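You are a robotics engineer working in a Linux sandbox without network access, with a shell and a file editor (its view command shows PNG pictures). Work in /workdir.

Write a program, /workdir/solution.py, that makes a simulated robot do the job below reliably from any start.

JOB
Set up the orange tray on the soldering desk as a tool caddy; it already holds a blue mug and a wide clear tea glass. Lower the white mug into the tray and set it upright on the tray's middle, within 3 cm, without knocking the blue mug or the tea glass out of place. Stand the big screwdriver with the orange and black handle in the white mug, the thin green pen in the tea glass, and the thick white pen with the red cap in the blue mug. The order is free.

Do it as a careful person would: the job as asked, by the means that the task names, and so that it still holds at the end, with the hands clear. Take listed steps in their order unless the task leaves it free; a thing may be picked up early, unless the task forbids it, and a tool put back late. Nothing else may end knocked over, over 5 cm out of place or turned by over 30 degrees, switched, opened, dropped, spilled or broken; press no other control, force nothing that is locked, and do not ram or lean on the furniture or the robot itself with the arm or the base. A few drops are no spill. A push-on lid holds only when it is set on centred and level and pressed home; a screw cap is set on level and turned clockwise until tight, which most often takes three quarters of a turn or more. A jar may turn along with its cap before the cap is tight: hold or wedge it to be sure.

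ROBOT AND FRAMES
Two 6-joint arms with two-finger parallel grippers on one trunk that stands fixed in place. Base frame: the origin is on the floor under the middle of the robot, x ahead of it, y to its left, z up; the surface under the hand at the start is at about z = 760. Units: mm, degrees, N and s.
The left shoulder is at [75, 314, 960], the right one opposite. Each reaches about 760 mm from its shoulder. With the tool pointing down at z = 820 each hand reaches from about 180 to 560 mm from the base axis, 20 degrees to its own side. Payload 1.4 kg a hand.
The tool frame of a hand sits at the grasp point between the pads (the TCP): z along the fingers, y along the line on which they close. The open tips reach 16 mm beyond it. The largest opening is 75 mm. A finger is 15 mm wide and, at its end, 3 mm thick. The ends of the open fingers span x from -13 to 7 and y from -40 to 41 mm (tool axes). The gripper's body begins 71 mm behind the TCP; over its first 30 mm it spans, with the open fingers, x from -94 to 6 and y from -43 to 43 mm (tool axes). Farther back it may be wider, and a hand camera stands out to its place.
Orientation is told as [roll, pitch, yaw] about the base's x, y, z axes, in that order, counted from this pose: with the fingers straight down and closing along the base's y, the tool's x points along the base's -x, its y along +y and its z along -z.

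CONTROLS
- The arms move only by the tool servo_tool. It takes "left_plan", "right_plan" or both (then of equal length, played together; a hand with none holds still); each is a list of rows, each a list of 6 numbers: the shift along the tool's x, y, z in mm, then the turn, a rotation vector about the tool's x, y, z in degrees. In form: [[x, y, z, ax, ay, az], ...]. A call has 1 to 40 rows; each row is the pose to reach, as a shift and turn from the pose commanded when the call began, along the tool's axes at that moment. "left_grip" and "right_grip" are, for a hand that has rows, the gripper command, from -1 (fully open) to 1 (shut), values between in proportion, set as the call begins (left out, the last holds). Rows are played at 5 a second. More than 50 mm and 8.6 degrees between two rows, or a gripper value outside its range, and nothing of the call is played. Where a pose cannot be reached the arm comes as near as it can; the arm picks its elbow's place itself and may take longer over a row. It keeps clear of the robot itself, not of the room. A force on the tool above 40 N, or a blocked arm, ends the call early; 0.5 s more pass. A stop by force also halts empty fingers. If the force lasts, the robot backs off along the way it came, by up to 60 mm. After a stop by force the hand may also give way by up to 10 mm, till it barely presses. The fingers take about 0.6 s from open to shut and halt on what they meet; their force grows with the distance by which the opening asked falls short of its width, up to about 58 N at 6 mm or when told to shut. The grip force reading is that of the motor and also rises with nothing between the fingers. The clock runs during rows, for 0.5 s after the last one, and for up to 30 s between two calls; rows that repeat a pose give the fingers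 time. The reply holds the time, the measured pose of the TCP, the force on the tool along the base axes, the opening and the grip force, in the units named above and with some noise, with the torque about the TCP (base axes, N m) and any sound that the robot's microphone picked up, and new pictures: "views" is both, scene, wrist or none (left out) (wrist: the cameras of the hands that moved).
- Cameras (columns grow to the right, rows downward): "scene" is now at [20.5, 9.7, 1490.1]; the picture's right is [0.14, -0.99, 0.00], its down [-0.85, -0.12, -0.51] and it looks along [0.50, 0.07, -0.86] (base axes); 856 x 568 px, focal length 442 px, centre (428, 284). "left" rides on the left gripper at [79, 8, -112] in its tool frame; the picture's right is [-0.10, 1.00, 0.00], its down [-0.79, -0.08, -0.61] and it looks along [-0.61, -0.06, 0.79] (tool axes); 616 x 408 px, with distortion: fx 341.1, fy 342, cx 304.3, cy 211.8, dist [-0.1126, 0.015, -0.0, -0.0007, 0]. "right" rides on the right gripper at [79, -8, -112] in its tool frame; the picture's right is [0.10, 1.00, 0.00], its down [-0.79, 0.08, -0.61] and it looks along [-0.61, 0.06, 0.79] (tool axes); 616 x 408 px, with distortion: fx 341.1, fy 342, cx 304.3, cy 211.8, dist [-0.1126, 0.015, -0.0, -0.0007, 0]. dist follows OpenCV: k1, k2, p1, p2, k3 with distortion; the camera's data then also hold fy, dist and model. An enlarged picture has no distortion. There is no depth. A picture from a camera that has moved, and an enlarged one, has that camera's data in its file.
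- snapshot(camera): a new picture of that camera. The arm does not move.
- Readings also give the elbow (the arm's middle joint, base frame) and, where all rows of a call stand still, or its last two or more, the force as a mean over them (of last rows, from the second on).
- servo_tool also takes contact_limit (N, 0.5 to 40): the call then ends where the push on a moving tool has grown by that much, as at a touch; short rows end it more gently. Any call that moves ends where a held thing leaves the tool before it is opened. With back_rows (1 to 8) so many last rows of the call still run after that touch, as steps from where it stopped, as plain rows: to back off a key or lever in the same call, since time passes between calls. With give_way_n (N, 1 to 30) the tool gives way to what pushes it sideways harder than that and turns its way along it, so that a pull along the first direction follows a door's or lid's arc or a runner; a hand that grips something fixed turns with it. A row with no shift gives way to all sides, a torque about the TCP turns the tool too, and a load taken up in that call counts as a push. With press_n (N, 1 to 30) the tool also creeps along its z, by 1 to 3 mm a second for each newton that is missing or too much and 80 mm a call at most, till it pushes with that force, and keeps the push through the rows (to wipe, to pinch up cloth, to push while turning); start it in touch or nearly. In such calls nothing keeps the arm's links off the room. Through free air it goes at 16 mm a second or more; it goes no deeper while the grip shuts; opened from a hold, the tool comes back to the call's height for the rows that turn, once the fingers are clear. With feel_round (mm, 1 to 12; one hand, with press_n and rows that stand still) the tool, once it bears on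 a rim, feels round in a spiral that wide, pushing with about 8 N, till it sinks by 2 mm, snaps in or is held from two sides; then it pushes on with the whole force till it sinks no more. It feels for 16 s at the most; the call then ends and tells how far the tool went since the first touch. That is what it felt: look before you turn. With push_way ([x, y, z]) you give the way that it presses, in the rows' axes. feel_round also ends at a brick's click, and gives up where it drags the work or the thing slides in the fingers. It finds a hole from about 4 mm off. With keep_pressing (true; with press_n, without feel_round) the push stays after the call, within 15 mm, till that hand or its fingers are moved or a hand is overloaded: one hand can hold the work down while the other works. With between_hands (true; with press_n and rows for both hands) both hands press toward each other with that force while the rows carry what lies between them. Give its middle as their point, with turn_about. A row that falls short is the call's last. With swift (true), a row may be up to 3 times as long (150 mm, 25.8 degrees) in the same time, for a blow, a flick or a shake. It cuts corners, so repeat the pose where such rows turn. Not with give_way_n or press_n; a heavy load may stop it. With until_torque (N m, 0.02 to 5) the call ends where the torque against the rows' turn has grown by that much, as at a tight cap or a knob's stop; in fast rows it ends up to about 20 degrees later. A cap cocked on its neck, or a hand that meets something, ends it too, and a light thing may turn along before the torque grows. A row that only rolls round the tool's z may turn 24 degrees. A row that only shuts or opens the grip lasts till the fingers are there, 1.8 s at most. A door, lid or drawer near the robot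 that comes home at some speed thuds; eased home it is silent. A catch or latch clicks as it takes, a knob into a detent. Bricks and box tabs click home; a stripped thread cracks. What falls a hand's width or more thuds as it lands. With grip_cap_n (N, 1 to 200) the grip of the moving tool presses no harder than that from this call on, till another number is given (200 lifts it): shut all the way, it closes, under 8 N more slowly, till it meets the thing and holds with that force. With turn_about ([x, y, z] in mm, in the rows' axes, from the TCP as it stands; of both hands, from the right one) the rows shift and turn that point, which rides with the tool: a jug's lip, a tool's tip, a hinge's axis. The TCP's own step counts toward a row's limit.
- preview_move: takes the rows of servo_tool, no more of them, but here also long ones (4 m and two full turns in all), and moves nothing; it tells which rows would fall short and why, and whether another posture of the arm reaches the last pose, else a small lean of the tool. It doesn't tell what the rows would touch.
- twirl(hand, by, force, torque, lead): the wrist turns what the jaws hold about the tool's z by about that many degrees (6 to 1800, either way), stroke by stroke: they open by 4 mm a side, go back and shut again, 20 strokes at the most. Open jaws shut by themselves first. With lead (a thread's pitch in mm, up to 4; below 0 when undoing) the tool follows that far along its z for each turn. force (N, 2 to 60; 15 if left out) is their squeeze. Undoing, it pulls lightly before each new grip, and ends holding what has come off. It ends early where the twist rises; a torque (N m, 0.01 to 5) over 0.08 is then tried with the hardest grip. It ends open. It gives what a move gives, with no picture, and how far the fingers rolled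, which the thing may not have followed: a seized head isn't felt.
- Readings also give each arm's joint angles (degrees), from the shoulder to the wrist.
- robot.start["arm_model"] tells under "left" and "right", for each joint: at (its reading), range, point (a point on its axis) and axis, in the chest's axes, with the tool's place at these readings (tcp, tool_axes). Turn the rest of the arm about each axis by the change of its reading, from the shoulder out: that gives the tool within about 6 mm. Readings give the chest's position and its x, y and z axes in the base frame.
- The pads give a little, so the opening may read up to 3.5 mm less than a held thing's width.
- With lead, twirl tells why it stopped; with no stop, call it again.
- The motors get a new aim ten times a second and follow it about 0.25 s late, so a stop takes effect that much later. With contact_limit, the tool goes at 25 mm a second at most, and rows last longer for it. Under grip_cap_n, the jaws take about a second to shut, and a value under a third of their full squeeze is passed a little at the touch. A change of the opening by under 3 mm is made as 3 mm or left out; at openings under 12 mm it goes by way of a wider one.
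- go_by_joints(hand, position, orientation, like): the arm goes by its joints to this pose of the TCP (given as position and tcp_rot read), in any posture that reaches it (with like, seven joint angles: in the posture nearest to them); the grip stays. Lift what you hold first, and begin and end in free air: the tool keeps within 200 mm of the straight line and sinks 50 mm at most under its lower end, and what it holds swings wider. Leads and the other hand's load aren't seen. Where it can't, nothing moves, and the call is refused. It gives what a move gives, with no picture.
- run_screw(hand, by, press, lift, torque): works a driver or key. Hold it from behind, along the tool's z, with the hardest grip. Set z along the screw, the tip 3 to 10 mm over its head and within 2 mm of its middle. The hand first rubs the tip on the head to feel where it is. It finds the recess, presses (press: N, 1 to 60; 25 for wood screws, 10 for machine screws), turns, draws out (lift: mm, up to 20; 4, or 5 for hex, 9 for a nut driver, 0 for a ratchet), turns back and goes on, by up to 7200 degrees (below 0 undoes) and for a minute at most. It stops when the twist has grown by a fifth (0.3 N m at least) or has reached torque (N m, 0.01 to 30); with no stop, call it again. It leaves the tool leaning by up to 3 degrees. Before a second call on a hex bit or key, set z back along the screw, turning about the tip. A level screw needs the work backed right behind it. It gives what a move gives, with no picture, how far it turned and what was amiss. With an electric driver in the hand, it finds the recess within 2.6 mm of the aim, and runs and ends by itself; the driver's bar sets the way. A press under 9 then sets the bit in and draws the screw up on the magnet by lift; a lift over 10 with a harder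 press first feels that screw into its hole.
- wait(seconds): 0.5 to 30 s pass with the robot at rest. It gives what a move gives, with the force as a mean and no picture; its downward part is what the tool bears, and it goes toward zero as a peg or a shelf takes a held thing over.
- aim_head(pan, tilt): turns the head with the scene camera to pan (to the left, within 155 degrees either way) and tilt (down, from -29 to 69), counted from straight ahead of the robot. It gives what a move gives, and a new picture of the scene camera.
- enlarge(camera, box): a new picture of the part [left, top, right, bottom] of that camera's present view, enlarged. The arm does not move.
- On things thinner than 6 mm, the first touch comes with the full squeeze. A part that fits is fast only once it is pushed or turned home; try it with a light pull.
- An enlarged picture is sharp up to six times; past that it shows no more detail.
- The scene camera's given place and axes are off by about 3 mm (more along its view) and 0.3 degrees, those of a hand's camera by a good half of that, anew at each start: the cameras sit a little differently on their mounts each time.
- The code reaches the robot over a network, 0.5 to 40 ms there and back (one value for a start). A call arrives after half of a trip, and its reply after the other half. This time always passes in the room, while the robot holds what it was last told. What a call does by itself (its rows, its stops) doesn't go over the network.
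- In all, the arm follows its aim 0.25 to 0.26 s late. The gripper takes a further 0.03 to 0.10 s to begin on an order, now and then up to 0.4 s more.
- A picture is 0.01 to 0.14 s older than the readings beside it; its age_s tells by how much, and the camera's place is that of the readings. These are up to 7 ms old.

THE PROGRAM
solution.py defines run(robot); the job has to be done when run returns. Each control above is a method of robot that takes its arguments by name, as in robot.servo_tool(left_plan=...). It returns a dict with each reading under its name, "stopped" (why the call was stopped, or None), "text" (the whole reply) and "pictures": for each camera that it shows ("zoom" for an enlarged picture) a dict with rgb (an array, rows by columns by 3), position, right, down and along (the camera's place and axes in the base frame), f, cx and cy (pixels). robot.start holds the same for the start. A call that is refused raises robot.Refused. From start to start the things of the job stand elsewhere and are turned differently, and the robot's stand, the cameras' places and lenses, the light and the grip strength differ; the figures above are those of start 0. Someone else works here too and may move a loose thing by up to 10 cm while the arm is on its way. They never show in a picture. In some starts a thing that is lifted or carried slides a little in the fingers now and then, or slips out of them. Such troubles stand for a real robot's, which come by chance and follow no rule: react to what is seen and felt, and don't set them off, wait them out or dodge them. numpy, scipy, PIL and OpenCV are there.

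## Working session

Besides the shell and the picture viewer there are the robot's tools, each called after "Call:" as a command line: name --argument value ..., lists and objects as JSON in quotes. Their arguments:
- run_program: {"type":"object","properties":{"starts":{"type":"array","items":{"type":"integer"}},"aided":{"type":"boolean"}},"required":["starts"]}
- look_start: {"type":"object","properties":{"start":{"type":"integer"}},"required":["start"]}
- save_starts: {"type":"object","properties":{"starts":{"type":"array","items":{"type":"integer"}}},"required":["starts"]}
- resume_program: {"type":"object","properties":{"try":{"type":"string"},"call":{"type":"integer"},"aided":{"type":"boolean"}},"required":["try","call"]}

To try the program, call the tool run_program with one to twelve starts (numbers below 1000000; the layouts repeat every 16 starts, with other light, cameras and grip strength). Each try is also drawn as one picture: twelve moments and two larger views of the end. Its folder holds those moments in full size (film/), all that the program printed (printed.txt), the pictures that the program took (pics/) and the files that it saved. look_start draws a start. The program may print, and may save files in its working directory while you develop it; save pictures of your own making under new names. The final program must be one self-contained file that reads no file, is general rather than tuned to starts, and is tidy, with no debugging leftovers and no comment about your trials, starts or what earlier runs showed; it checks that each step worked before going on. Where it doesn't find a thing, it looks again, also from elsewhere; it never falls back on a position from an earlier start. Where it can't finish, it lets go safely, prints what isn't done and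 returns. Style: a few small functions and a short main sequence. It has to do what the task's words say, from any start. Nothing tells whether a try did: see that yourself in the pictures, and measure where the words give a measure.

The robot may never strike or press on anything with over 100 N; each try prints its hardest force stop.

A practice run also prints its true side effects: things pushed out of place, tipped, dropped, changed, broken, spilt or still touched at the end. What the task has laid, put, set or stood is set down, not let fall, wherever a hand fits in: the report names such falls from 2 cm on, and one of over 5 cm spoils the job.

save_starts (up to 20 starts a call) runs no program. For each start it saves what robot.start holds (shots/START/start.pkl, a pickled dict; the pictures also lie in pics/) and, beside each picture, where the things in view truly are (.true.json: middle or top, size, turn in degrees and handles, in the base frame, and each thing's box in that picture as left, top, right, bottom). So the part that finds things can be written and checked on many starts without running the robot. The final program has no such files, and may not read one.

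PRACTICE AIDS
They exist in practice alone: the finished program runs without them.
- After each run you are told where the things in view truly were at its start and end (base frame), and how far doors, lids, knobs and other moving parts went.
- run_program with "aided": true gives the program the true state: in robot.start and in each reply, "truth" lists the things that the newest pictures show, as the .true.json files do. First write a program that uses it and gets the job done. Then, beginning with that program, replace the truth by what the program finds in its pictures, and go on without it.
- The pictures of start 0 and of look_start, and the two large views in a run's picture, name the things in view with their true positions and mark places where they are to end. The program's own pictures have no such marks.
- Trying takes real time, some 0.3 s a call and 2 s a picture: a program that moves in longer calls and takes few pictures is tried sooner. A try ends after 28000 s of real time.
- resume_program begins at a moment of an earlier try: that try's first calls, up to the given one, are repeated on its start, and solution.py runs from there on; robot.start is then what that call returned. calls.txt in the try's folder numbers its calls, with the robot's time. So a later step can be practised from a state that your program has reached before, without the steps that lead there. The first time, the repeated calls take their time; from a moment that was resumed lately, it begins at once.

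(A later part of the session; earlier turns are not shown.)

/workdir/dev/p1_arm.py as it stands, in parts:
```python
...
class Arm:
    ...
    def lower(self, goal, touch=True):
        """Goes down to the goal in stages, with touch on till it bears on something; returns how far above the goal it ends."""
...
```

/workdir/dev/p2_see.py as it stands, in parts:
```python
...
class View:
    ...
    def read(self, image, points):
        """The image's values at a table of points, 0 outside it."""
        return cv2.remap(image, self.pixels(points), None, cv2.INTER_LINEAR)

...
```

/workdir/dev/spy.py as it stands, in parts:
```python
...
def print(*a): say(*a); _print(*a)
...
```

```bash
cd /workdir/runs; for s in 0 5; do echo "=== $s"; ls 015_start$s; cat 015_start$s/printed.txt | tail -20; cat 015_start$s/trace.txt | cut -c1-260; tail -3 015_start$s/calls.txt | cut -c1-200; done
```

```text
=== 0
calls.txt
film
film.png
pics
printed.txt
solution.py
trace.txt
[8 t11] survey  orange tray [490.  97. 775.] -0 m0.49 | tea glass [499.  -1. 809.] 0 m0.99 | blue mug [494. 196. 810.] 0 m0.63 | white mug [477. 382. 810.] 0 m0.51 | white pen [ 380. -135.  768.] -53 m0.80 | green pen [ 464. -293.  765.] -50 m0.81 | screwdrive
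[10 t20] calibrate left [-1.   0.4  0.   0.4  1.2  0.3] err [-2.3 -1.3 -2.6]
[10 t20]    matches ['0.32', '0.30', '0.52']
[10 t20] TAKE white mug joints [ 18.   37.3  91.8  35.2 -19.7  50.2] grip [16.9 32.1 59.5] [ 35. -24. -91.]
[13 t28] sight white mug  hand moved [-1.9 -5.3  1.9] turn [0. 0. 0.] m0.49 off [-1.7 -0.6  0.8  0.4  1.4 -0.4]
[15 t30] sight white mug  hand moved [-1.1  2.2 -0.3] turn [0. 0. 0.] m0.43 off [-1.3 -0.6  0.9  0.4  1.3 -0. ]
[20 t36] lower -> -0.944655551616961 off [-1.  -0.3 -0.9] rot [-0.   0.2  0.1] z [876, 854, 836, 821]
[21 t38] opening 0 -> 9.0 58.1
[25 t46] hold white mug  in hand [ 1.5  1.9 -4.2  0.7  0.4 -0.4] hand moved [ 6.9  4.5 -4. ] ['0.71', '0.68'] w 8.8 mid [489.  108.3 938.2]
[25 t46]       truth [501.0, 99.0, 936.0]
[29 t49] hold white mug  in hand [-0.3 -0.3 -0.1 -0.1  0.8  0.1] hand moved [ 2.5  1.5 -7. ] ['0.65', '0.74'] w 9.0 mid [486.7  97.  915. ]
[29 t49]       truth [495.0, 87.0, 919.0]
[35 t59] lower -> -4.808157682211231 off [-0.5 -1.  -4.8] rot [ 0.3  0.  -0. ] z [918, 898, 873, 842, 825]
[35 t59] LET GO joints [-19.8  47.6  75.5  41.  -21.1  52.5] [514.8 106.9 814.3]
[42 t71] survey  orange tray [490.  97. 775.] -0 m0.49 | tea glass [499.  -0. 809.] 0 m0.98 | blue mug [494. 196. 810.] 0 m0.59 | white mug [480.  92. 810.] -48 m0.58 | white pen [ 380. -135.  768.] -53 m0.80 | green pen [ 464. -293.  765.] -50 m0.81 | screwdr
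[44 t82] calibrate right [ 0.8  1.  -1.   1.5 -2.3 -1. ] err [-0.8 -2.7 -3.7]
[44 t82]    matches ['0.38', '0.78', '0.59']
[44 t82] TAKE white pen joints [ 13.8  38.4 102.   39.6   0.   66.9] grip [  8.5   0.  112. ] [-100.    0.    0.]
[47 t93] sight white pen  hand moved [-2.   1.2  2.7] turn [-0.  -0.   0.1] m0.77 off [ 1.1  0.5 -0.9  1.9 -2.3 -0.7]
[50 t96] sight white pen  hand moved [ 1.  -1.5  1.7] turn [0.  0.  0.3] m0.83 off [ 0.7  0.4 -1.1  2.2 -2.3 -1.1]
[53 t102] lower -> 1.0528407940064426 off [ 0.1 -1.4  1.1] rot [ 0.2  0.1 -0.3] z [814, 789, 777]
[54 t104] opening 0 -> 17.3 57.6
[58 t114] hold white pen  in hand [2.9 0.1 3.9 0.1 2.9 0.7] hand moved [ 0.1 -0.1  0.4] ['0.35', '0.00'] w 17.3 mid [500.9 198.4 946.6]
[58 t114]       truth [505.0, 196.0, 940.0]
[61 t117] settle 3 [-1.4 -0.8 -7.9]
[63 t117] hold white pen  in hand [-2.1 -0.2  2.9  0.  -0.9 -0.1] hand moved [-0.3 -0.   0.4] ['0.25', '0.00'] w 17.3 mid [505.6 201.6 929.2]
[63 t117]       truth [507.0, 197.0, 921.0]
[67 t121] lower -> 101.49357836810645 off [  5.9   4.6 101.5] rot [-0.2 -1.6  0.6] z [986]
[71 t124] hold white pen  in hand [ 0.3  0.1 -0.4  0.  -1.4 -0.5] hand moved [-0.2 -0.4 -0.3] ['0.38', '0.00'] w 17.3 mid [504.7 205.9 956.7]
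[71 t124]       truth [503.0, 205.0, 949.0]
[76 t128] hold white pen  in hand [-1.1 -0.2 -0.3 -0.  -0.9  0.6] hand moved [-0.4  0.2  0.5] ['0.42', '0.00'] w 17.3 mid [509.1 204.6 933.7]
[76 t128]       truth [508.0, 202.0, 926.0]
[82 t137] lower -> 10.119022666732235 off [ 2.4  2.1 10.1] rot [ 0.  -1.7  0.6] z [972, 946, 920, 898, 894]
[82 t137] LET GO joints [ 54.   53.9  79.6 -28.7 -23.2   5.9] [499.1 199.4 889.9]
[90 t153] survey  orange tray [489.  97. 775.] -0 m0.51 | tea glass [498.  -1. 809.] 0 m0.97 | blue mug [494. 195. 810.] 0 m0.56 | white mug [479.  92. 810.] -48 m0.58 | green pen [ 464. -293.  765.] -50 m0.79 | screwdriver [ 546. -108.  772.] 174 m0.74
[90 t153] TAKE green pen joints [-7.4 53.4 74.  52.6 -0.  42.9] grip [ 11.   0. 116.] [-100.    0.    0.]
90 153.8 s enlarge
91 158.2 s servo_tool
92 162.7 s servo_tool
=== 5
calls.txt
film
film.png
pics
printed.txt
solution.py
trace.txt
Setback: the fingers missed the green pen
[8 t11] survey  orange tray [491.   1. 775.] -0 m0.45 | tea glass [499. -99. 809.] 0 m0.98 | blue mug [495.  99. 810.] 0 m0.61 | white mug [501. 401. 810.] 0 m0.50 | white pen [ 378. -339.  768.] 114 m0.79 | green pen [ 451. -284.  765.] 96 m0.70 | screwdriver
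[10 t22] calibrate left [ 1.8  0.1  0.1  0.5 -3.2 -1.3] err [-0.7  3.  -1.2]
[10 t22]    matches ['0.55', '0.50', '0.49']
[10 t22] TAKE white mug joints [ 10.5  27.6 111.9   8.4  -8.3  13.1] grip [ -6.1 -35.6  58.4] [ 54.  -5. -84.]
[13 t29] sight white mug  hand moved [ 3.3 -0.5  5.1] turn [0. 0. 0.] m0.37 off [ 1.6  0.4 -1.4  1.7 -3.1 -1.6]
[16 t32] sight white mug  hand moved [-2.2  1.8 -0.1] turn [0. 0. 0.] m0.29 off [ 2.   0.1 -1.   1.7 -3.3 -1.2]
[21 t38] lower -> 2.416095063639659 off [ 2.4 -0.1  2.4] rot [-0.2 -0.6  0.2] z [868, 849, 832, 820]
[22 t40] opening 0 -> 10.7 55.2
[26 t50] hold white mug  in hand [ 8.4 -2.3 -3.  -0.9  1.5  0.2] hand moved [-1.9 -1.  -8.2] ['0.16', '0.68'] w 10.7 mid [467.2   8.6 924.4]
[26 t50]       truth [480.0, 0.0, 924.0]
[29 t52] hold white mug  in hand [ 0.8 -0.7  0.5 -0.6 -1.6  0.3] hand moved [ 1.3 -2.5 -4.7] ['0.15', '0.66'] w 10.4 mid [482.5  -4.  917.7]
[29 t52]       truth [493.0, -12.0, 923.0]
[36 t63] lower -> -5.551126207360426 off [ 3.  -2.8 -5.6] rot [-0.2 -0.8  0.1] z [925, 900, 873, 848, 829]
[36 t63] LET GO joints [-37.8  43.2  86.2  17.3  -5.5   5.8] [466.7 -29.7 818.9]
[43 t76] survey  orange tray [491.   1. 775.] -0 m0.45 | tea glass [499. -99. 809.] 0 m0.97 | blue mug [495.  99. 810.] 0 m0.58 | white mug [485.  -3. 810.] -28 m0.57 | white pen [ 378. -339.  768.] 114 m0.79 | green pen [ 451. -283.  765.] 96 m0.70 | screwdri
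[45 t86] calibrate right [ 0.9  0.5 -0.2  0.9 -1.8 -4. ] err [-0.8 -3.4 -3.2]
[45 t86]    matches ['0.41', '0.64', '0.59']
[45 t86] TAKE white pen joints [ 16.3  22.3 133.9  22.2 -11.9 -98.2] grip [  9.4  -0.  114. ] [-98.   0. -21.]
[48 t96] sight white pen  hand moved [-4.   4.2  1.4] turn [-0.   0.  -0.2] m0.81 off [ 1.8 -0.2  0.4  1.4 -1.8 -3. ]
[50 t98] sight white pen  hand moved [ 1.  -2.7  1.8] turn [-0.   0.   0.3] m0.86 off [ 1.2 -0.5  0.2  1.7 -1.8 -3.6]
[53 t104] lower -> 2.4246399364461695 off [0.3 0.2 2.4] rot [-0.1  0.3  0.2] z [810, 787, 776]
[54 t106] opening 0 -> 16.5 55.5
[58 t115] hold white pen  in hand [ 5.4 -1.4 -3.6  0.5 11.6 -1.1] hand moved [ -3.8  -7.3 -12.4] ['0.45', '0.38'] w 16.2 mid [483.7  75.2 933.4]
[58 t115]       truth [508.0, 91.0, 941.0]
[62 t118] hold white pen  in hand [-4.1  1.2  6.4  0.4 -9.9 -1.6] hand moved [ 4.5  3.6 10.7] ['0.12', '0.43'] w 16.2 mid [514.5 118.1 949.4]
[62 t118]       truth [523.0, 120.0, 944.0]
[65 t122] lower -> 102.95679815078688 off [  2.5   3.4 103. ] rot [-0.4 -2.  -0.2] z [992]
[69 t125] hold white pen  in hand [-1.   0.1  1.1 -0.2  0.9  0.4] hand moved [ 0.8 -0.1 -1.1] ['0.22', '0.26'] w 16.2 mid [495.9 100.5 935.5]
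[69 t125]       truth [504.0, 102.0, 930.0]
[73 t128] hold white pen  in hand [ 0.7 -0.3 -1.   0.5 -1.8 -1.7] hand moved [-0.1  1.5 -1.3] ['0.24', '0.28'] w 16.2 mid [498.1 103.8 934.1]
[73 t128]       truth [505.0, 105.0, 931.0]
[76 t131] lower -> 102.2666849435758 off [  3.    4.9 102.3] rot [-0.2 -2.  -0.1] z [994]
[80 t134] hold white pen  in hand [-1.4  0.4  1.9 -0.4  1.8  2.7] hand moved [ 2.3 -0.5 -0.2] ['0.48', '0.41'] w 16.2 mid [499.8 106.3 952.8]
[80 t134]       truth [503.0, 107.0, 951.0]
[83 t136] hold white pen  in hand [ 0.7 -0.3 -2.   0.3  3.6  0. ] hand moved [ 0.7  2.8 -1.1] ['0.44', '0.13'] w 16.2 mid [500.9 106.1 936. ]
[83 t136]       truth [509.0, 107.0, 935.0]
[91 t148] lower -> 2.6923843036902326 off [4.4 4.3 2.7] rot [ 0.1 -2.8 -0.2] z [988, 953, 927, 906, 894]
[91 t148] LET GO joints [ 41.3  40.6 107.7 -45.3   4.6   0.2] [498.5 102.8 886.7]
[98 t161] survey  orange tray [491.   1. 775.] -0 m0.44 | tea glass [499. -99. 809.] 0 m0.97 | blue mug [495.  98. 810.] 0 m0.55 | white mug [485.  -3. 810.] -28 m0.56 | green pen [ 451. -284.  765.] 95 m0.70 | screwdriver [ 584. -355.  772.] -65 m0.70
[98 t161] TAKE green pen joints [-15.   46.5  90.2  47.5  11.2  69.1] grip [11.9  0.  25.5] [-98.   0.  21.]
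[101 t173] sight green pen  hand moved [-0.1  0.2  3.8] turn [-0.   0.  -0.2] m0.85 off [ 0.8 -0.1 -0.1  1.6 -1.4 -3.8]
[103 t176] sight green pen  hand moved [-0.7  2.   0.6] turn [-0.   0.  -0.1] m0.86 off [ 1.1 -0.5  0.4  1.4 -1.4 -3.5]
[106 t182] lower -> 2.0697621212171953 off [ 0.3 -0.8  2.1] rot [-0.5 -0.2 -0.2] z [813, 790, 778]
[107 t185] opening 0 -> 0.0 41.6
[107 t185] Setback: the fingers missed the green pen
[107 t185] LET GO joints [-15.3  45.9  90.9  48.   11.1  69. ] [ 451.6 -332.3  778.8]
[114 t195] survey  orange tray [491.   1. 775.] -0 m0.44 | tea glass [499. -99. 809.] 0 m0.97 | blue mug [495.  98. 810.] 0 m0.55 | white mug [485.  -3. 810.] -28 m0.58 | green pen [ 509. -246.  765.] 96 m0.73 | screwdriver [ 584. -355.  772.] -65 m0.68
[114 t195] TAKE green pen joints [-12.6  62.5  64.   61.5  22.7  70.1] grip [12.1  0.  22.6] [-91.   0.  41.]
[117 t208] sight green pen  hand moved [ 2.1 -3.4 -0.8] turn [-0.  -0.   0.1] m0.69 off [ 0.7  0.3 -1.   2.1 -1.4 -3.9]
[119 t211] sight green pen  hand moved [-0.3  2.8  0.6] turn [-0.   0.  -0.2] m0.79 off [ 1.  -0.1 -0.4  1.8 -1.4 -3.6]
[122 t217] lower -> 2.8394461918173874 off [ 3.8 -0.2  2.8] rot [-0.9 -0.2 -0.3] z [805, 795, 780]
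[123 t219] opening 0 -> 8.1 55.2
[127 t229] hold green pen  in hand [ 2.6  0.   4.8 -0.4 -8.8  1.1] hand moved [ -3.3  -0.2 -11.8] ['0.87', '0.67'] w 8.1 mid [ 514.3 -107.4  938.3]
[127 t229]       truth [513.0, -106.0, 951.0]
[130 t232] hold green pen  in hand [-0.9  0.1  1.7 -0.1  0.8 -0.2] hand moved [-1.   1.6 -0.4] ['0.87', '0.69'] w 8.1 mid [ 509.5 -102.9  940.3]
[130 t232]       truth [507.0, -101.0, 955.0]
[136 t243] lower -> -7.5783634087461 off [ 0.3 -0.2 -7.6] rot [-0.9 -0.7  1. ] z [978, 962, 944, 924, 896]
[136 t243] LET GO joints [ 35.2  32.8  90.8  30.5 -42.8  55. ] [497.  -97.6 886.8]
[143 t256] survey  orange tray [491.   1. 775.] -0 m0.43 | tea glass [499. -98. 809.] 0 m0.90 | blue mug [495.  98. 810.] 0 m0.55 | white mug [485.  -3. 810.] -28 m0.56 | green pen [ 578. -117.  765.] 160 m0.58 | screwdriver [ 584. -355.  772.] -65 m0.70
[143 t256] TAKE screwdriver joints [ -6.5  68.4  44.3  56.  -17.5  56.3] grip [  1.5   0.  154.5] [-95.  -0.  31.]
144 261.9 s servo_tool
145 271.0 s servo_tool
146 274.7 s servo_tool
```

```bash
free -m; nproc; cat /sys/fs/cgroup/memory.max /sys/fs/cgroup/memory.peak 2>/dev/null; cat /sys/fs/cgroup/memory.events 2>/dev/null; dmesg 2>/dev/null | tail -5; cd /workdir/runs; for s in 2; do echo "=== $s"; cat 015_start$s/trace.txt | cut -c1-330; done
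```

```text
               total        used        free      shared  buff/cache   available
Mem:            3984         286        3783          13          78        3698
Swap:              0           0           0
2
=== 2
[8 t11] survey  orange tray [544. 105. 775.] -0 m0.43 | tea glass [554.   4. 809.] 0 m0.93 | blue mug [549. 203. 810.] 0 m0.70 | white mug [448. 398. 810.] 0 m0.62 | white pen [ 466. -289.  768.] -85 m0.79 | green pen [ 472. -139.  765.] 53 m0.74 | screwdriver [ 594. -284.  772.] 165 m0.64
[10 t21] calibrate left [ 0.8  2.  -3.4  4.2  0.9  1.5] err [-0.5 10.3  0.9]
[10 t21]    matches ['0.35', '0.56', '0.52']
[10 t21] TAKE white mug joints [ 11.6  18.2 126.1   3.8  -9.   14.1] grip [ -6.1 -35.6  58.4] [ 54.  -5. -84.]
[13 t27] sight white mug  hand moved [ 1.8 -5.3 -5.4] turn [0. 0. 0.] m0.54 off [-0.4  2.2 -2.2  2.5  1.5  0.4]
[15 t30] sight white mug  hand moved [-0.9  2.6 -0.1] turn [0. 0. 0.] m0.59 off [ 0.3  2.  -2.2  2.8  1.2  1. ]
[20 t35] lower -> 0.47095468525867545 off [-0.2 -0.   0.5] rot [-0.2 -0.1 -0.1] z [878, 856, 841, 828]
[21 t37] opening 0 -> 9.9 56.2
[25 t46] hold white mug  in hand [ 2.6  0.3  2.9 -0.5 -2.9  0.1] hand moved [ 0.9  5.3 -0.3] ['0.28', '0.72'] w 9.4 mid [528.7 115.  928.9]
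[25 t46]       truth [537.0, 102.0, 930.0]
[28 t48] hold white mug  in hand [ 1.1 -0.9  0.8 -0.8 -1.6  0.4] hand moved [ 2.1  0.5 -2.7] ['0.29', '0.91'] w 9.4 mid [539.  102.7 916.9]
[28 t48]       truth [545.0, 88.0, 921.0]
[34 t58] lower -> -3.1063704335799684 off [ 1.3 -0.6 -3.1] rot [-0.  -0.1 -0. ] z [930, 899, 879, 853, 836]
[34 t58] LET GO joints [-23.7  42.6  83.9  26.9 -11.4  18.6] [511.2  80.5 823.3]
[41 t70] survey  orange tray [544. 105. 775.] -0 m0.43 | tea glass [554.   4. 809.] 0 m0.94 | blue mug [549. 203. 810.] 0 m0.62 | white mug [540.  99. 810.] -40 m0.63 | white pen [ 466. -289.  768.] -85 m0.80 | green pen [ 472. -139.  765.] 53 m0.74 | screwdriver [ 594. -284.  772.] 165 m0.64
[43 t81] calibrate right [ 1.  -1.1  1.4 -2.  -1.5  2.6] err [-0.5  7.1  3.8]
[43 t81]    matches ['0.35', '0.60', '0.61']
[43 t81] TAKE white pen joints [ 11.9  41.7  94.8  42.8   6.  -83.2] grip [ 9.  0. 17.] [-99.   0. -10.]
[46 t91] sight white pen  hand moved [-2.7 -4.2  3.7] turn [ 0. -0.  0.] m0.76 off [ 0.4 -1.9  1.8 -1.6 -1.5  2. ]
[49 t94] sight white pen  hand moved [-0.7 -1.2 -0.2] turn [ 0.  -0.   0.3] m0.70 off [ 0.2 -2.1  2.2 -1.7 -1.5  1.8]
[52 t99] lower -> 4.255054563860426 off [0.4 0.6 4.3] rot [-0. -0. -0.] z [806, 783, 774]
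[53 t102] opening 0 -> 13.8 56.9
[57 t111] hold white pen  in hand [23.7 -0.   1.5  0.1  2.6  0.3] hand moved [ 0.2  0.1 -0.3] ['0.10', '0.00'] w 13.8 mid [554.1 204.6 923.3]
[57 t111]       truth [550.0, 209.0, 936.0]
[60 t113] hold white pen  in hand [ 0.1  0.2  2.3 -0.1  1.  -0.1] hand moved [-0.  -0.2 -0.5] ['0.08', '0.00'] w 13.8 mid [561.1 211.8 937.4]
[60 t113]       truth [555.0, 215.0, 951.0]
[68 t124] lower -> -10.526113120557284 off [ -0.3  -0.6 -10.5] rot [-0.1 -0.6  0.3] z [983, 957, 927, 902, 878]
[68 t124] LET GO joints [ 50.6  64.2  73.2 -47.5 -20.4   0. ] [548.  201.9 892.2]
[76 t142] survey  orange tray [496.  94. 775.] 6 m0.42 | tea glass [516.  -6. 809.] 0 m0.95 | blue mug [491. 191. 810.] 0 m0.60 | white mug [492.  87. 810.] -32 m0.58 | green pen [ 472. -139.  765.] 53 m0.75 | screwdriver [ 594. -284.  772.] 165 m0.64
[76 t142] TAKE green pen joints [ 16.6  31.  115.   12.2  11.  -35.2] grip [13.4 -0.9 22. ] [-91.   6.  41.]
[79 t156] sight green pen  hand moved [-5.1 -0.9  9.7] turn [0. 0. 0.] m0.76 off [ 0.3 -4.   2.4  0.  -1.5  1.9]
[81 t159] sight green pen  hand moved [-5.3 -1.8 -1.2] turn [ 0.   0.  -0.1] m0.65 off [ 0.2 -4.8  3.5 -0.3 -1.5  1.8]
[84 t165] lower -> 12.855808996935366 off [ 1.8  2.  12.9] rot [-0.2 -0.4 -0. ] z [792, 777, 774]
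[84 t165] Setback: the fingers met something above the green pen
[84 t165] LET GO joints [ 16.7  29.4 113.9  14.6  11.3 -35. ] [ 442.5 -177.5  791.3]
[91 t178] survey  orange tray [496.  94. 775.] 6 m0.41 | tea glass [516.  -6. 809.] 0 m0.94 | blue mug [491. 191. 810.] 0 m0.61 | white mug [492.  87. 810.] -32 m0.58 | green pen [ 472. -139.  765.] 53 m0.75 | screwdriver [ 594. -284.  772.] 165 m0.64
[91 t178] TAKE green pen joints [ 16.6  31.  115.   12.2  11.  -35.2] grip [13.4 -0.9 22. ] [-91.   6.  41.]
[94 t191] sight green pen  hand moved [ 3.4  1.3 -1.2] turn [ 0. -0.  0.] m0.73 off [ 0.2 -4.   2.7 -0.3 -1.5  1.8]
[97 t195] sight green pen  hand moved [-3.1 -0.9 -0.1] turn [ 0.   0.  -0.2] m0.64 off [ 0.2 -4.5  3.6 -0.6 -1.5  1.8]
[100 t201] lower -> 11.51288205431149 off [ 2.4  0.7 11.5] rot [ 0.3 -0.1  0.1] z [802, 777, 774]
[101 t204] opening 0 -> 8.3 56.6
[102 t207] STOPPED stopped in row 9 (right hand): the held thing left the tool; the commanded pose is now the measured one
[102 t207] Setback: stopped in row 9 (right hand): the held thing left the tool; the commanded pose is now the measured one
[102 t207] LET GO joints [ 16.6  23.  110.6  22.2  10.8 -34.7] [ 449.4 -177.3  841.8]
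[109 t219] survey  orange tray [496.  94. 775.] 6 m0.41 | tea glass [516.  -6. 809.] 0 m0.95 | blue mug [491. 191. 810.] 0 m0.61 | white mug [492.  87. 810.] -32 m0.58 | green pen [ 481. -146.  765.] 55 m0.74 | screwdriver [ 594. -284.  772.] 165 m0.64
[109 t219] TAKE green pen joints [ 14.9  32.4 112.5  14.   12.3 -38.5] grip [13.4 -0.9 22. ] [-91.   6.  41.]
[112 t234] sight green pen  hand moved [ 3.7 -0.3  0.4] turn [-0.   0.   0.1] m0.76 off [ 0.  -3.9  2.5 -0.1 -1.4  1.6]
[114 t236] sight green pen  hand moved [-3.5  0.2 -0.3] turn [ 0.   0.  -0.4] m0.65 off [ 0.2 -4.5  3.4 -0.5 -1.5  1.8]
[117 t242] lower -> 12.043290756145211 off [ 1.8  2.  12. ] rot [-0.5 -0.2 -0.1] z [792, 778, 774]
[117 t242] Setback: the fingers met something above the green pen
[117 t242] LET GO joints [ 15.   31.1 111.1  16.7  12.6 -38.2] [ 452.2 -185.   790.5]
[124 t255] survey  orange tray [496.  94. 775.] 6 m0.42 | tea glass [516.  -6. 809.] 0 m0.95 | blue mug [491. 191. 810.] 0 m0.60 | white mug [492.  87. 810.] -32 m0.58 | green pen [ 481. -146.  765.] 55 m0.74 | screwdriver [ 594. -284.  772.] 165 m0.64
[124 t255] TAKE green pen joints [ 14.9  32.4 112.5  14.   12.3 -38.5] grip [13.4 -0.9 22. ] [-91.   6.  41.]
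[127 t305] sight green pen  hand moved [ 1.1  1.  -1.6] turn [-0.  -0.  -0.2] m0.73 off [ 0.1 -3.9  2.8 -0.4 -1.5  1.7]
[129 t308] sight green pen  hand moved [-3.1 -1.3 -0.1] turn [-0.  -0.  -0.1] m0.65 off [ 0.  -4.5  3.6 -0.5 -1.4  1.6]
[132 t314] lower -> 11.834000836427435 off [ 0.8  0.8 11.8] rot [-0.1 -0.5 -0. ] z [795, 777, 775]
[133 t316] opening 0 -> 8.3 57.0
[134 t319] STOPPED stopped in row 9 (right hand): the held thing left the tool; the commanded pose is now the measured one
[134 t319] Setback: stopped in row 9 (right hand): the held thing left the tool; the commanded pose is now the measured one
[134 t319] LET GO joints [ 15.   24.4 108.2  23.7  12.5 -37.8] [ 458.9 -183.5  842.6]
[141 t332] survey  orange tray [496.  94. 775.] 6 m0.42 | tea glass [516.  -6. 809.] 0 m0.95 | blue mug [491. 191. 810.] 0 m0.61 | white mug [492.  87. 810.] -32 m0.58 | green pen [ 487. -151.  765.] 54 m0.74 | screwdriver [ 594. -284.  772.] 165 m0.64
[141 t332] TAKE green pen joints [ 14.1  33.  111.4  14.4  12.3 -38.5] grip [13.4 -0.9 22. ] [-91.   6.  41.]
[144 t345] sight green pen  hand moved [ 3.4  1.  -0.1] turn [ 0.  -0.   0.1] m0.75 off [ 0.1 -3.8  2.6 -0.2 -1.5  1.7]
[146 t348] sight green pen  hand moved [-3.4 -0.1  0.1] turn [ 0.   0.  -0.4] m0.67 off [ 0.2 -4.5  3.5 -0.5 -1.5  1.8]
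[149 t354] lower -> 11.969189382819991 off [ 0.2  2.4 12. ] rot [-0.4  0.   0.1] z [792, 776, 774]
[150 t357] opening 0 -> 8.1 57.1
[154 t369] hold green pen  in hand [ 6.3  0.2  3.8 -0.9  1.7 -2.9] hand moved [ 0.8  3.9 -7.6] ['0.48', '0.67'] w 8.3 mid [523.   28.  948.5]
[154 t369]       truth [525.0, 26.0, 947.0]
[158 t373] hold green pen  in hand [ 4.4  0.4  0.3  0.1 -0.3  0.5] hand moved [ 1.1 -0.3 -5.3] ['0.23', '0.79'] w 8.3 mid [517.2  20.4 934.9]
[158 t373]       truth [517.0, 18.0, 936.0]
[164 t384] lower -> 6.849152833732546 off [-0.2  0.4  6.8] rot [ 0.   0.8 -0.3] z [947, 936, 922, 891, 882]
[164 t384] LET GO joints [ 17.4  54.2  65.1  49.4  44.4 110.6] [516.4  -4.  888.7]
[171 t398] survey  orange tray [496.  94. 775.] 6 m0.41 | tea glass [516.  -6. 809.] 0 m0.81 | blue mug [491. 191. 810.] 0 m0.61 | white mug [493.  87. 810.] -32 m0.59 | green pen [560.   2. 765.] -133 m0.49 | screwdriver [ 594. -284.  772.] 165 m0.64
[171 t398] TAKE screwdriver joints [ 2.  68.9 43.1 59.2 -2.6 16.5] grip [  1.3   0.  155.3] [-98.   0. -21.]
[174 t412] sight screwdriver  hand moved [-2.5 -0.9 -8.2] turn [ 0.  0. -0.] m0.62 off [ 0.4 -5.7 10.6 -7.  -1.6  2.3]
[176 t414] sight screwdriver  hand moved [-0.2 -0.5 -0.9] turn [0. 0. 0.] m0.60 off [ 0.4 -5.9 11.1 -7.3 -1.6  2.3]
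[179 t420] lower -> 4.608638554108552 off [0.3 0.8 4.6] rot [-0.1 -0.2  0.2] z [806, 786, 776]
[180 t423] opening 0 -> 32.5 56.8
[184 t435] hold screwdriver  in hand [0.2 0.5 2.7 0.2 0.7 0.8] hand moved [ 6.9 -6.2 22.5] ['0.55', '0.73'] w 32.5 mid [ 382.3 -522.9  838.6]
[184 t435]       truth [409.0, -506.0, 825.0]
[187 t439] hold screwdriver  in hand [-0.2  0.   0.3  0.1  0.1 -0. ] hand moved [ 1.3 -1.4 -2.8] ['0.54', '0.93'] w 32.5 mid [ 375.1 -517.1  801.4]
[190 t445] lower -> 9.636601056973177 off [-0.3 -0.3  9.6] rot [-0.  -0.2 -0.1] z [780, 774]
[190 t445] LET GO joints [-36.   35.8 101.4  44.3  10.1 -97.1] [ 362.3 -537.1  789.6]
[191 t446] SOUND thud, thud
[192 t450] SOUND thud
[197 t457] survey  orange tray [496.  94. 775.] 6 m0.43 | tea glass [516.  -6. 809.] 0 m0.80 | blue mug [491. 191. 810.] 0 m0.61 | white mug [492.  87. 810.] -32 m0.58 | green pen [559.   2. 765.] -133 m0.49
[197 t457] cpu 138
```

```bash
cd /workdir/runs; for s in 3 4; do echo "=== $s"; cat 015_start$s/trace.txt | cut -c1-300; done
```

```text
=== 3
[8 t11] survey  orange tray [547.  50. 775.] 0 m0.45 | tea glass [555. -48. 809.] 0 m0.96 | blue mug [550. 149. 810.] 0 m0.64 | white mug [538. 349. 810.] 0 m0.60 | white pen [ 477. -195.  768.] -112 m0.79 | green pen [ 415. -182.  765.] -93 m0.87 | screwdriver [ 597. -257.  772.] -99 m0.81
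[10 t21] calibrate left [-0.1  0.2  0.1 -0.6  0.1  5.3] err [ 3.7  1.9 -1.3]
[10 t21]    matches ['0.38', '0.40', '0.54']
[10 t21] TAKE white mug joints [  2.5  33.  103.2  11.   -4.1   6.3] grip [ -6.1 -35.6  58.4] [ 54.  -5. -84.]
[13 t28] sight white mug  hand moved [-2.9 -3.8  1.3] turn [0. 0. 0.] m0.52 off [-0.7 -0.6  0.7 -0.5  0.4  4.8]
[15 t30] sight white mug FAILED hand moved [ 0.1 -0.1 -0. ] turn [0. 0. 0.] m-0.02 off [-0.7 -0.6  0.7 -0.5  0.4  4.8]
[15 t30] Setback: the white mug is no longer where it was
[15 t30] LET GO joints [  4.1  13.1 110.1  24.   -5.5   7.8] [470.6 319.2 907.1]
[22 t40] survey  orange tray [547.  51. 775.] -0 m0.45 | tea glass [555. -48. 809.] 0 m0.96 | blue mug [550. 149. 810.] 0 m0.64 | white mug [492. 432. 810.] 4 m0.57 | white pen [ 477. -195.  768.] -112 m0.79 | green pen [ 415. -182.  765.] -93 m0.88 | screwdriver [ 597. -257.  772.] -99 m0.80
[22 t40] TAKE white mug joints [ 14.6  27.5 112.1   8.4  -8.4  13.1] grip [ -6.1 -35.6  58.4] [ 54.  -5. -84.]
[25 t50] sight white mug  hand moved [-1.9  1.3  0.4] turn [ 0.  0. -0.] m0.48 off [-0.3 -0.9  0.9 -0.3  0.2  5.1]
[28 t53] sight white mug  hand moved [ 2.4 -1.8 -0.4] turn [ 0.  0. -0.] m0.54 off [-0.7 -0.5  0.5 -0.4  0.4  4.8]
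[34 t60] lower -> 1.0396662017743665 off [-0.2 -0.5  1. ] rot [-0.1  0.3 -0.2] z [874, 849, 834, 820]
[35 t62] opening 0 -> 10.5 54.8
[39 t71] hold white mug  in hand [ 2.6 -0.3 -5.1 -0.3  0.8 -0.8] hand moved [ 3.7  1.5 -4.8] ['0.43', '0.83'] w 10.5 mid [532.3  60.5 930.4]
[39 t71]       truth [541.0, 53.0, 928.0]
[42 t73] hold white mug  in hand [ 1.5  0.6  1.3 -0.1 -0.8  0.1] hand moved [ 2.7  1.4 -3.5] ['0.25', '0.85'] w 10.5 mid [543.3  50.9 916.4]
[42 t73]       truth [549.0, 41.0, 919.0]
[50 t85] lower -> -1.7819604927577757 off [ 3.4 -1.7 -1.8] rot [-0.2 -0.7  0.1] z [919, 892, 865, 841, 824]
[50 t85] LET GO joints [-29.8  46.2  80.6  20.5  -8.5  13.5] [518.4  21.3 818.7]
[57 t97] survey  orange tray [547.  51. 775.] -0 m0.45 | tea glass [555. -48. 809.] 0 m0.96 | blue mug [550. 149. 810.] 0 m0.57 | white mug [543.  46. 810.] -32 m0.56 | white pen [ 477. -195.  768.] -112 m0.78 | green pen [ 415. -182.  765.] -93 m0.87 | screwdriver [ 597. -257.  772.] -99 m0.80
[59 t109] calibrate right [-0.5 -0.1  0.6 -1.7  1.7 -0.4] err [ 4.1  3.5 -0.8]
[59 t109]    matches ['0.45', '0.75', '0.56']
[59 t109] TAKE white pen joints [  0.4  36.7 106.6  34.5   5.5 112.5] grip [  9.  -0. 113.] [-99.   0. -10.]
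[62 t121] sight white pen  hand moved [-4.5 -2.5  8.7] turn [0.  0.  0.4] m0.87 off [-1.1 -2.1  0.3  0.7  1.7 -1. ]
[64 t125] sight white pen  hand moved [ 0.8  2.1 -1.6] turn [ 0.   0.  -0.4] m0.85 off [-0.8 -1.8  0.3  0.4  1.7 -0.7]
[67 t130] lower -> 7.749011590784903 off [-0.6 -0.7  7.7] rot [ 0.8 -0.1 -0.1] z [802, 777, 772]
[68 t132] opening 0 -> 14.9 55.4
[72 t144] hold white pen  in hand [ 8.6  0.3 -7.5 -0.  11.3 -0.6] hand moved [ -2.4 -11.3  -9.6] ['0.21', '0.18'] w 14.9 mid [534.6 123.5 931.8]
[72 t144]       truth [545.0, 149.0, 929.0]
[76 t147] hold white pen  in hand [ -5.2   0.3   6.7   0.1 -10.2   1. ] hand moved [-2.6 10.3 -2.2] ['0.10', '0.38'] w 14.9 mid [563.5 177.6 939.8]
[76 t147]       truth [564.0, 179.0, 936.0]
[80 t152] lower -> 103.03819205549996 off [  3.6   1.5 103. ] rot [ 0.2 -1.6 -0.1] z [984]
[84 t155] hold white pen  in hand [-0.9 -0.2  1.3 -0.2 -2.6  0.3] hand moved [ 1.2 -2.6 -5.3] ['0.14', '0.66'] w 14.9 mid [561.6 155.8 952. ]
[84 t155]       truth [558.0, 158.0, 953.0]
[87 t157] hold white pen  in hand [ 3.   0.1 -4.5  0.1  7.2 -1. ] hand moved [ -0.4 -13.3 -17.4] ['0.47', '0.28'] w 14.9 mid [548.1 132.2 913. ]
[87 t157]       truth [552.0, 157.0, 933.0]
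[91 t164] lower -> FAILED off [ 6.3  6.  70.8] rot [ 0.  -5.3 -0.2] z [989, 974, 972]
[91 t164] Setback: the arm fell short
[96 t180] lower -> FAILED off [-1.6 -2.  -6.3] rot [-1.   0.9  0.4] z [812, 807, 782]
[96 t180] cpu 61
=== 4
[8 t11] survey  orange tray [495.  45. 775.] -0 m0.48 | tea glass [503. -54. 809.] 0 m0.97 | blue mug [498. 143. 810.] 0 m0.68 | white mug [507. 437. 810.] 0 m0.57 | white pen [ 454. -328.  768.] -13 m0.73 | green pen [ 460. -191.  765.] 91 m0.74 | screwdriver [ 582. -332.  772.] -110 m0.73
[10 t21] calibrate left [-0.4 -0.8  1.  -0.8 -0.3 -0.6] err [-2.9 -3.   0.1]
[10 t21]    matches ['0.37', '0.52', '0.58']
[10 t21] TAKE white mug joints [ 23.2  48.   72.8  45.4 -21.1  55.6] grip [16.9 32.1 59.5] [ 35. -24. -91.]
[13 t29] sight white mug  hand moved [-1.7 -1.9  2.9] turn [0. 0. 0.] m0.51 off [-0.6 -1.4  1.3 -0.5 -0.2 -0.7]
[15 t31] sight white mug  hand moved [-1.6  2.4 -1.6] turn [0. 0. 0.] m0.40 off [-0.2 -1.4  1.6 -0.7 -0.3 -0.3]
[23 t39] lower -> -4.742321920500672 off [-1.1 -0.3 -4.7] rot [ 0.2  0.3 -0.5] z [866, 854, 832, 814, 811, 813]
[24 t41] opening 0 -> 11.9 57.3
[28 t51] hold white mug  in hand [-5.   1.4 -6.6  0.5 -0.   0.3] hand moved [ 3.8  3.7 -5.6] ['0.64', '0.91'] w 11.6 mid [492.3  47.5 940.9]
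[28 t51]       truth [504.0, 45.0, 940.0]
[32 t54] hold white mug  in hand [-0.   0.9  0.1  0.7  0.5 -0.6] hand moved [ 1.5 -0.4 -1.2] ['0.61', '0.90'] w 11.6 mid [490.3  39.8 921.8]
[32 t54]       truth [500.0, 37.0, 922.0]
[38 t64] lower -> 2.4673996530730165 off [ 1.5 -1.   2.5] rot [-0.2 -0.1  0.1] z [909, 880, 866, 830, 820]
[38 t64] LET GO joints [-25.8  49.4  72.   37.5 -14.8  36.8] [516.5  60.5 817. ]
[45 t77] survey  orange tray [495.  45. 775.] -0 m0.47 | tea glass [503. -54. 809.] 0 m0.97 | blue mug [499. 143. 810.] 0 m0.62 | white mug [494.  34. 810.] -20 m0.59 | white pen [ 454. -328.  768.] -13 m0.73 | green pen [ 460. -191.  765.] 91 m0.75 | screwdriver [ 582. -332.  772.] -110 m0.72
[47 t88] calibrate right [-1.8  1.5 -1.9  3.7  0.1 -0.4] err [  1.5 -15.1  -3.8]
[47 t88]    matches ['0.40', '0.78', '0.62']
[47 t88] TAKE white pen joints [-5.4 52.2 75.2 46.6 -0.7  7.1] grip [  9.   0. 111.] [-99.  -0.  10.]
[50 t96] sight white pen  hand moved [4.5 5.9 5.9] turn [ 0.   0.  -1.3] m0.78 off [-0.9  2.1 -4.1  5.4 -0.   0.5]
[52 t99] sight white pen  hand moved [2.3 0.1 1.1] turn [-0.   0.  -0.3] m0.85 off [-0.8  2.5 -5.2  6.  -0.   0.5]
[55 t105] lower -> 2.7144153737808665 off [-0.1 -1.1  2.7] rot [ 0.1 -0.   0.1] z [812, 787, 777]
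[56 t107] opening 0 -> 15.9 56.8
[60 t116] hold white pen  in hand [ 7.2  0.9 -1.5  0.1 15.8 -1.2] hand moved [ -4.9  -9.6 -13.4] ['0.29', '0.14'] w 15.1 mid [491.3 126.8 935.8]
[60 t116]       truth [500.0, 140.0, 944.0]
[64 t120] hold white pen  in hand [ -4.5  -0.    0.1  -0.  -11.3   1.3] hand moved [ 0.8 -0.7  2.9] ['0.19', '0.71'] w 15.1 mid [512.3 157.8 939.6]
[64 t120]       truth [513.0, 164.0, 944.0]
[67 t123] lower -> 103.17362303427672 off [  4.9   5.5 103.2] rot [ 0.1 -1.9 -0.1] z [1006]
[71 t128] hold white pen  in hand [-0.2  2.9  0.3 -0.5 -1.1  1.1] hand moved [-0.1 -0.1  1.2] ['0.15', '0.00'] w 15.1 mid [516.7 141.8 950.2]
[71 t128]       truth [519.0, 142.0, 953.0]
[74 t130] hold white pen  in hand [ 1.2  0.2 -0.2 -0.1  1.3 -0.5] hand moved [-0.2 -0.3  0.6] ['0.16', '0.00'] w 15.1 mid [511.7 142.4 932.1]
[74 t130]       truth [517.0, 144.0, 935.0]
[81 t140] lower -> -0.4047894504321903 off [ 0.4  1.8 -0.4] rot [ 0.2 -0.9  1.5] z [979, 957, 930, 914, 897]
[81 t140] LET GO joints [ 57.3  59.9  80.  -43.5 -57.9   6.3] [507.1 140.8 881. ]
[89 t157] survey  orange tray [444.  51. 775.] 6 m0.47 | tea glass [464. -46. 809.] 0 m0.98 | blue mug [437. 149. 810.] 0 m0.58 | white mug [445.  40. 810.] -12 m0.58 | green pen [ 460. -190.  765.] 91 m0.72 | screwdriver [ 582. -332.  772.] -110 m0.72
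[89 t157] TAKE green pen joints [-2.2 42.8 97.2 40.7 12.  86.7] grip [11.9  0.  25.5] [-98.   0.  21.]
[92 t166] sight green pen  hand moved [ 7.  -0.3  7.6] turn [-0.   0.  -0.9] m0.81 off [-1.5  2.2 -4.2  5.4  0.5  0.4]
[95 t169] sight green pen  hand moved [-1.6  3.2  0.3] turn [-0.   0.   0.1] m0.88 off [-1.1  1.8 -3.6  5.1  0.5  0.8]
[98 t176] lower -> 2.063557501009768 off [0.1 0.3 2.1] rot [-0.1  0.1 -0.3] z [814, 789, 778]
[99 t178] opening 0 -> 8.1 56.8
[101 t184] SOUND thud
[101 t184] STOPPED stopped in row 15 (right hand): the held thing left the tool; the commanded pose is now the measured one
[101 t184] Setback: stopped in row 15 (right hand): the held thing left the tool; the commanded pose is now the measured one
[101 t184] LET GO joints [ 2.6 13.4 99.7 34.4 22.8 58.6] [ 480.3 -181.7  984.2]
[108 t196] survey  orange tray [444.  51. 775.] 6 m0.47 | tea glass [464. -46. 809.] 0 m0.98 | blue mug [437. 149. 810.] 0 m0.58 | white mug [445.  40. 810.] -12 m0.58 | green pen [ 488. -202.  765.] 2 m0.85 | screwdriver [ 582. -332.  772.] -110 m0.72
[108 t196] TAKE green pen joints [11.1 73.3 34.9 71.8  0.   9. ] grip [ 11.   0. 116.] [-100.    0.    0.]
[111 t209] sight green pen  hand moved [ 4.3 -6.   2.9] turn [-0.   0.  -0.4] m0.85 off [-1.9  2.6 -5.6  6.3  0.5 -0. ]
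[113 t212] sight green pen  hand moved [-0.2  1.5  0.1] turn [-0.   0.  -0.1] m0.88 off [ -1.7   8.7 -18.   12.6   0.5   0.2]
[116 t218] lower -> 5.333618401338754 off [3.7 1.5 5.3] rot [-0.2 -0.7 -0. ] z [795, 785, 776]
[117 t220] opening 0 -> 11.3 57.5
[121 t230] hold green pen  in hand [-7.6  4.   0.7 -1.  -2.2 -1.6] hand moved [ -7.1 -11.  -20.6] ['0.92', '0.35'] w 11.0 mid [461.5 -41.5 940.3]
[121 t230]       truth [415.0, -46.0, 928.0]
[125 t235] hold green pen  in hand [-0.2 -0.1  2.2 -0.1 -2.6  0.2] hand moved [ 2.5 -3.6 -0.7] ['0.88', '0.34'] w 11.0 mid [471.1 -32.9 948.2]
[125 t235]       truth [422.0, -38.0, 936.0]
[132 t246] lower -> -17.026464373985846 off [  1.    1.1 -17. ] rot [-0.5 -0.8 -0.7] z [975, 942, 926, 905, 881]
[132 t246] LET GO joints [ 16.   33.7 123.9 -42.1  55.8 -20.9] [467.6 -49.3 861.2]
[139 t260] survey  orange tray [444.  51. 775.] 6 m0.43 | tea glass [460. -47. 809.] 0 m0.98 | blue mug [437. 149. 810.] 0 m0.58 | white mug [445.  40. 810.] -12 m0.57 | green pen [391. -27. 765.] 26 m0.71 | screwdriver [ 582. -332.  772.] -110 m0.71
[139 t260] TAKE screwdriver joints [-9.9 66.9 47.7 65.8 -2.8 99.7] grip [  0.4   0.  155. ] [-100.    0.    0.]
[142 t311] sight screwdriver  hand moved [-1.7 11.5 15.1] turn [ 0.  -0.  -1.7] m0.16 off [ -2.4  13.  -24.5  15.9   2.4   0.3]
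[145 t316] sight screwdriver  hand moved [-15.8   9.2  -1.8] turn [-0.  -0.  -0.4] m0.77 off [ -1.5   6.3 -11.    9.2   2.5   1.1]
[148 t322] lower -> 0.8483192868859533 off [ 1.3 -0.2  0.8] rot [-0.2  0.2 -0. ] z [823, 792, 780]
[149 t324] opening 0 -> 33.6 56.9
[153 t334] hold screwdriver  in hand [-1.7  3.6  2.   0.1 -0.8  1.4] hand moved [ -0.7 -20.7  -4.9] ['0.71', '0.24'] w 33.1 mid [495.7  -7.5 986.1]
[153 t334]       truth [470.0, 6.0, 959.0]
[157 t338] hold screwdriver  in hand [ 0.5  0.3 -0.6  0.5  1.  -1. ] hand moved [ -5.7 -11.  -14.6] ['0.68', '0.13'] w 33.1 mid [483.1   1.7 974.2]
[157 t338]       truth [464.0, 26.0, 962.0]
[163 t350] lower -> -8.918934928390172 off [ 1.   2.7 -8.9] rot [-0.4 -0.4  0.7] z [1021, 991, 969, 948, 923]
[163 t350] LET GO joints [ 50.1  34.7  97.9   0.7 -54.6  45.1] [479.1  17.8 898.9]
[170 t364] survey  orange tray [444.  51. 775.] 6 m0.43 | tea glass [460. -47. 809.] 0 m0.98 | blue mug [437. 149. 810.] 0 m0.58 | white mug [445.  40. 810.] -16 m0.57 | green pen [391. -27. 765.] 26 m0.71
[170 t364] Left to do: []
[170 t364] cpu 156
```

```bash
cd /workdir
cat > dev/t11.py <<'E'
exec(open('/workdir/dev/p1_arm.py').read()); import pickle
np.set_printoptions(precision=1, suppress=True, linewidth=200)
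L,C=pickle.load(open('/workdir/runs/015_start3/log.pkl','rb'))
n=0
for i,(k,a,r) in enumerate(L):
    if 'press_n' in a and n<2: n+=1; print(i,r['text']); print()
print(L[90][2]['text'])
E
python dev/t11.py; ls runs/015_start2
```

```text
49 t: 84.6
left_position: [513.9, 19.8, 824.5]
left_tcp_rot: [-3.3, -33.2, -39.4]
left_wrist_force: [0.1, -0.6, 3.1]
left_mean force: [0.33, -0.09, 1.58]
left_torque: [0.14, 0.28, 0.0]
left_width: 10.5
left_grasp_force: 54.8
left_joint angles: [29.7, 45.5, 0.0, 80.4, 21.8, 81.4, -8.3]
left_elbow: [241.0, 197.1, 1145.2]
right_position: [201.4, -559.0, 959.6]
right_tcp_rot: [-0.1, 0.0, -50.0]
right_wrist_force: [0.6, 0.4, 0.0]
right_mean force: [-0.21, 0.58, 0.24]
right_torque: [0.01, 0.05, 0.0]
right_width: 75.1
right_grasp_force: 0.0
right_joint angles: [-59.9, 14.6, 0.0, 92.7, 72.7, 90.1, -9.9]
right_elbow: [102.9, -375.1, 1214.8]
left joints allow a turn about the tool's z of: [110.0, -130.0]
chest position: [-0.0, 0.1, 960.0]
chest axes: [[1.0, 0.0, 0.0001], [0.0, 1.0, 0.0], [-0.0001, 0.0, 1.0]]
head pan, tilt: [0.0, 55.0]

66 t: 130.0
left_position: [204.6, 552.6, 947.1]
left_tcp_rot: [-2.2, 0.0, 55.3]
left_wrist_force: [2.2, 1.7, 0.4]
left_mean force: [1.28, 1.35, -0.1]
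left_torque: [-0.01, -0.05, 0.01]
left_width: 24.3
left_grasp_force: 0.0
left_joint angles: [-60.7, 14.3, 0.0, 96.0, 69.9, 87.8, -5.4]
left_elbow: [102.1, 374.0, 1216.1]
right_position: [455.2, -240.7, 771.9]
right_tcp_rot: [-1.2, 3.9, -111.8]
right_wrist_force: [-0.9, -1.4, 4.4]
right_mean force: [-0.56, -0.5, 4.79]
right_torque: [-0.13, -0.03, -0.03]
right_width: 40.0
right_grasp_force: 0.0
right_joint angles: [1.0, 37.9, 0.0, 105.2, 36.5, 85.9, 112.8]
right_elbow: [241.8, -296.9, 1167.8]
right joints allow a turn about the tool's z of: [0.0, -240.0]
chest position: [-0.0, 0.1, 960.0]
chest axes: [[1.0, 0.0, 0.0001], [0.0, 1.0, 0.0], [-0.0001, 0.0, 1.0]]
head pan, tilt: [0.0, 55.0]

t: 164.2
left_position: [204.0, 552.5, 947.5]
left_tcp_rot: [-2.2, 0.0, 55.3]
left_wrist_force: [0.5, 1.0, 0.2]
left_torque: [0.01, 0.02, 0.01]
left_width: 24.3
left_grasp_force: 0.1
left_joint angles: [-60.7, 14.2, 0.0, 96.0, 70.0, 87.8, -5.4]
left_elbow: [100.9, 374.2, 1216.2]
right_position: [565.6, 185.9, 972.4]
right_tcp_rot: [10.9, -84.0, 33.2]
right_wrist_force: [0.8, 0.6, 5.5]
right_torque: [-0.17, 0.07, 0.03]
right_width: 14.9
right_grasp_force: 55.6
right_joint angles: [43.7, 52.0, 0.0, 70.6, -26.7, 89.4, 1.1]
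right_elbow: [225.1, -143.1, 1122.2]
right joints allow a turn about the tool's z of: [110.0, -120.0]
chest position: [-0.0, 0.1, 960.0]
chest axes: [[1.0, 0.0, 0.0001], [0.0, 1.0, 0.0], [-0.0001, 0.0, 1.0]]
head pan, tilt: [0.0, 55.0]
calls.txt
film
film.png
log.pkl
pics
printed.txt
sheet0.jpg
sheet1.jpg
sheet2.jpg
sheet3.jpg
sheet4.jpg
sheet5.jpg
sheet6.jpg
solution.py
trace.txt
```

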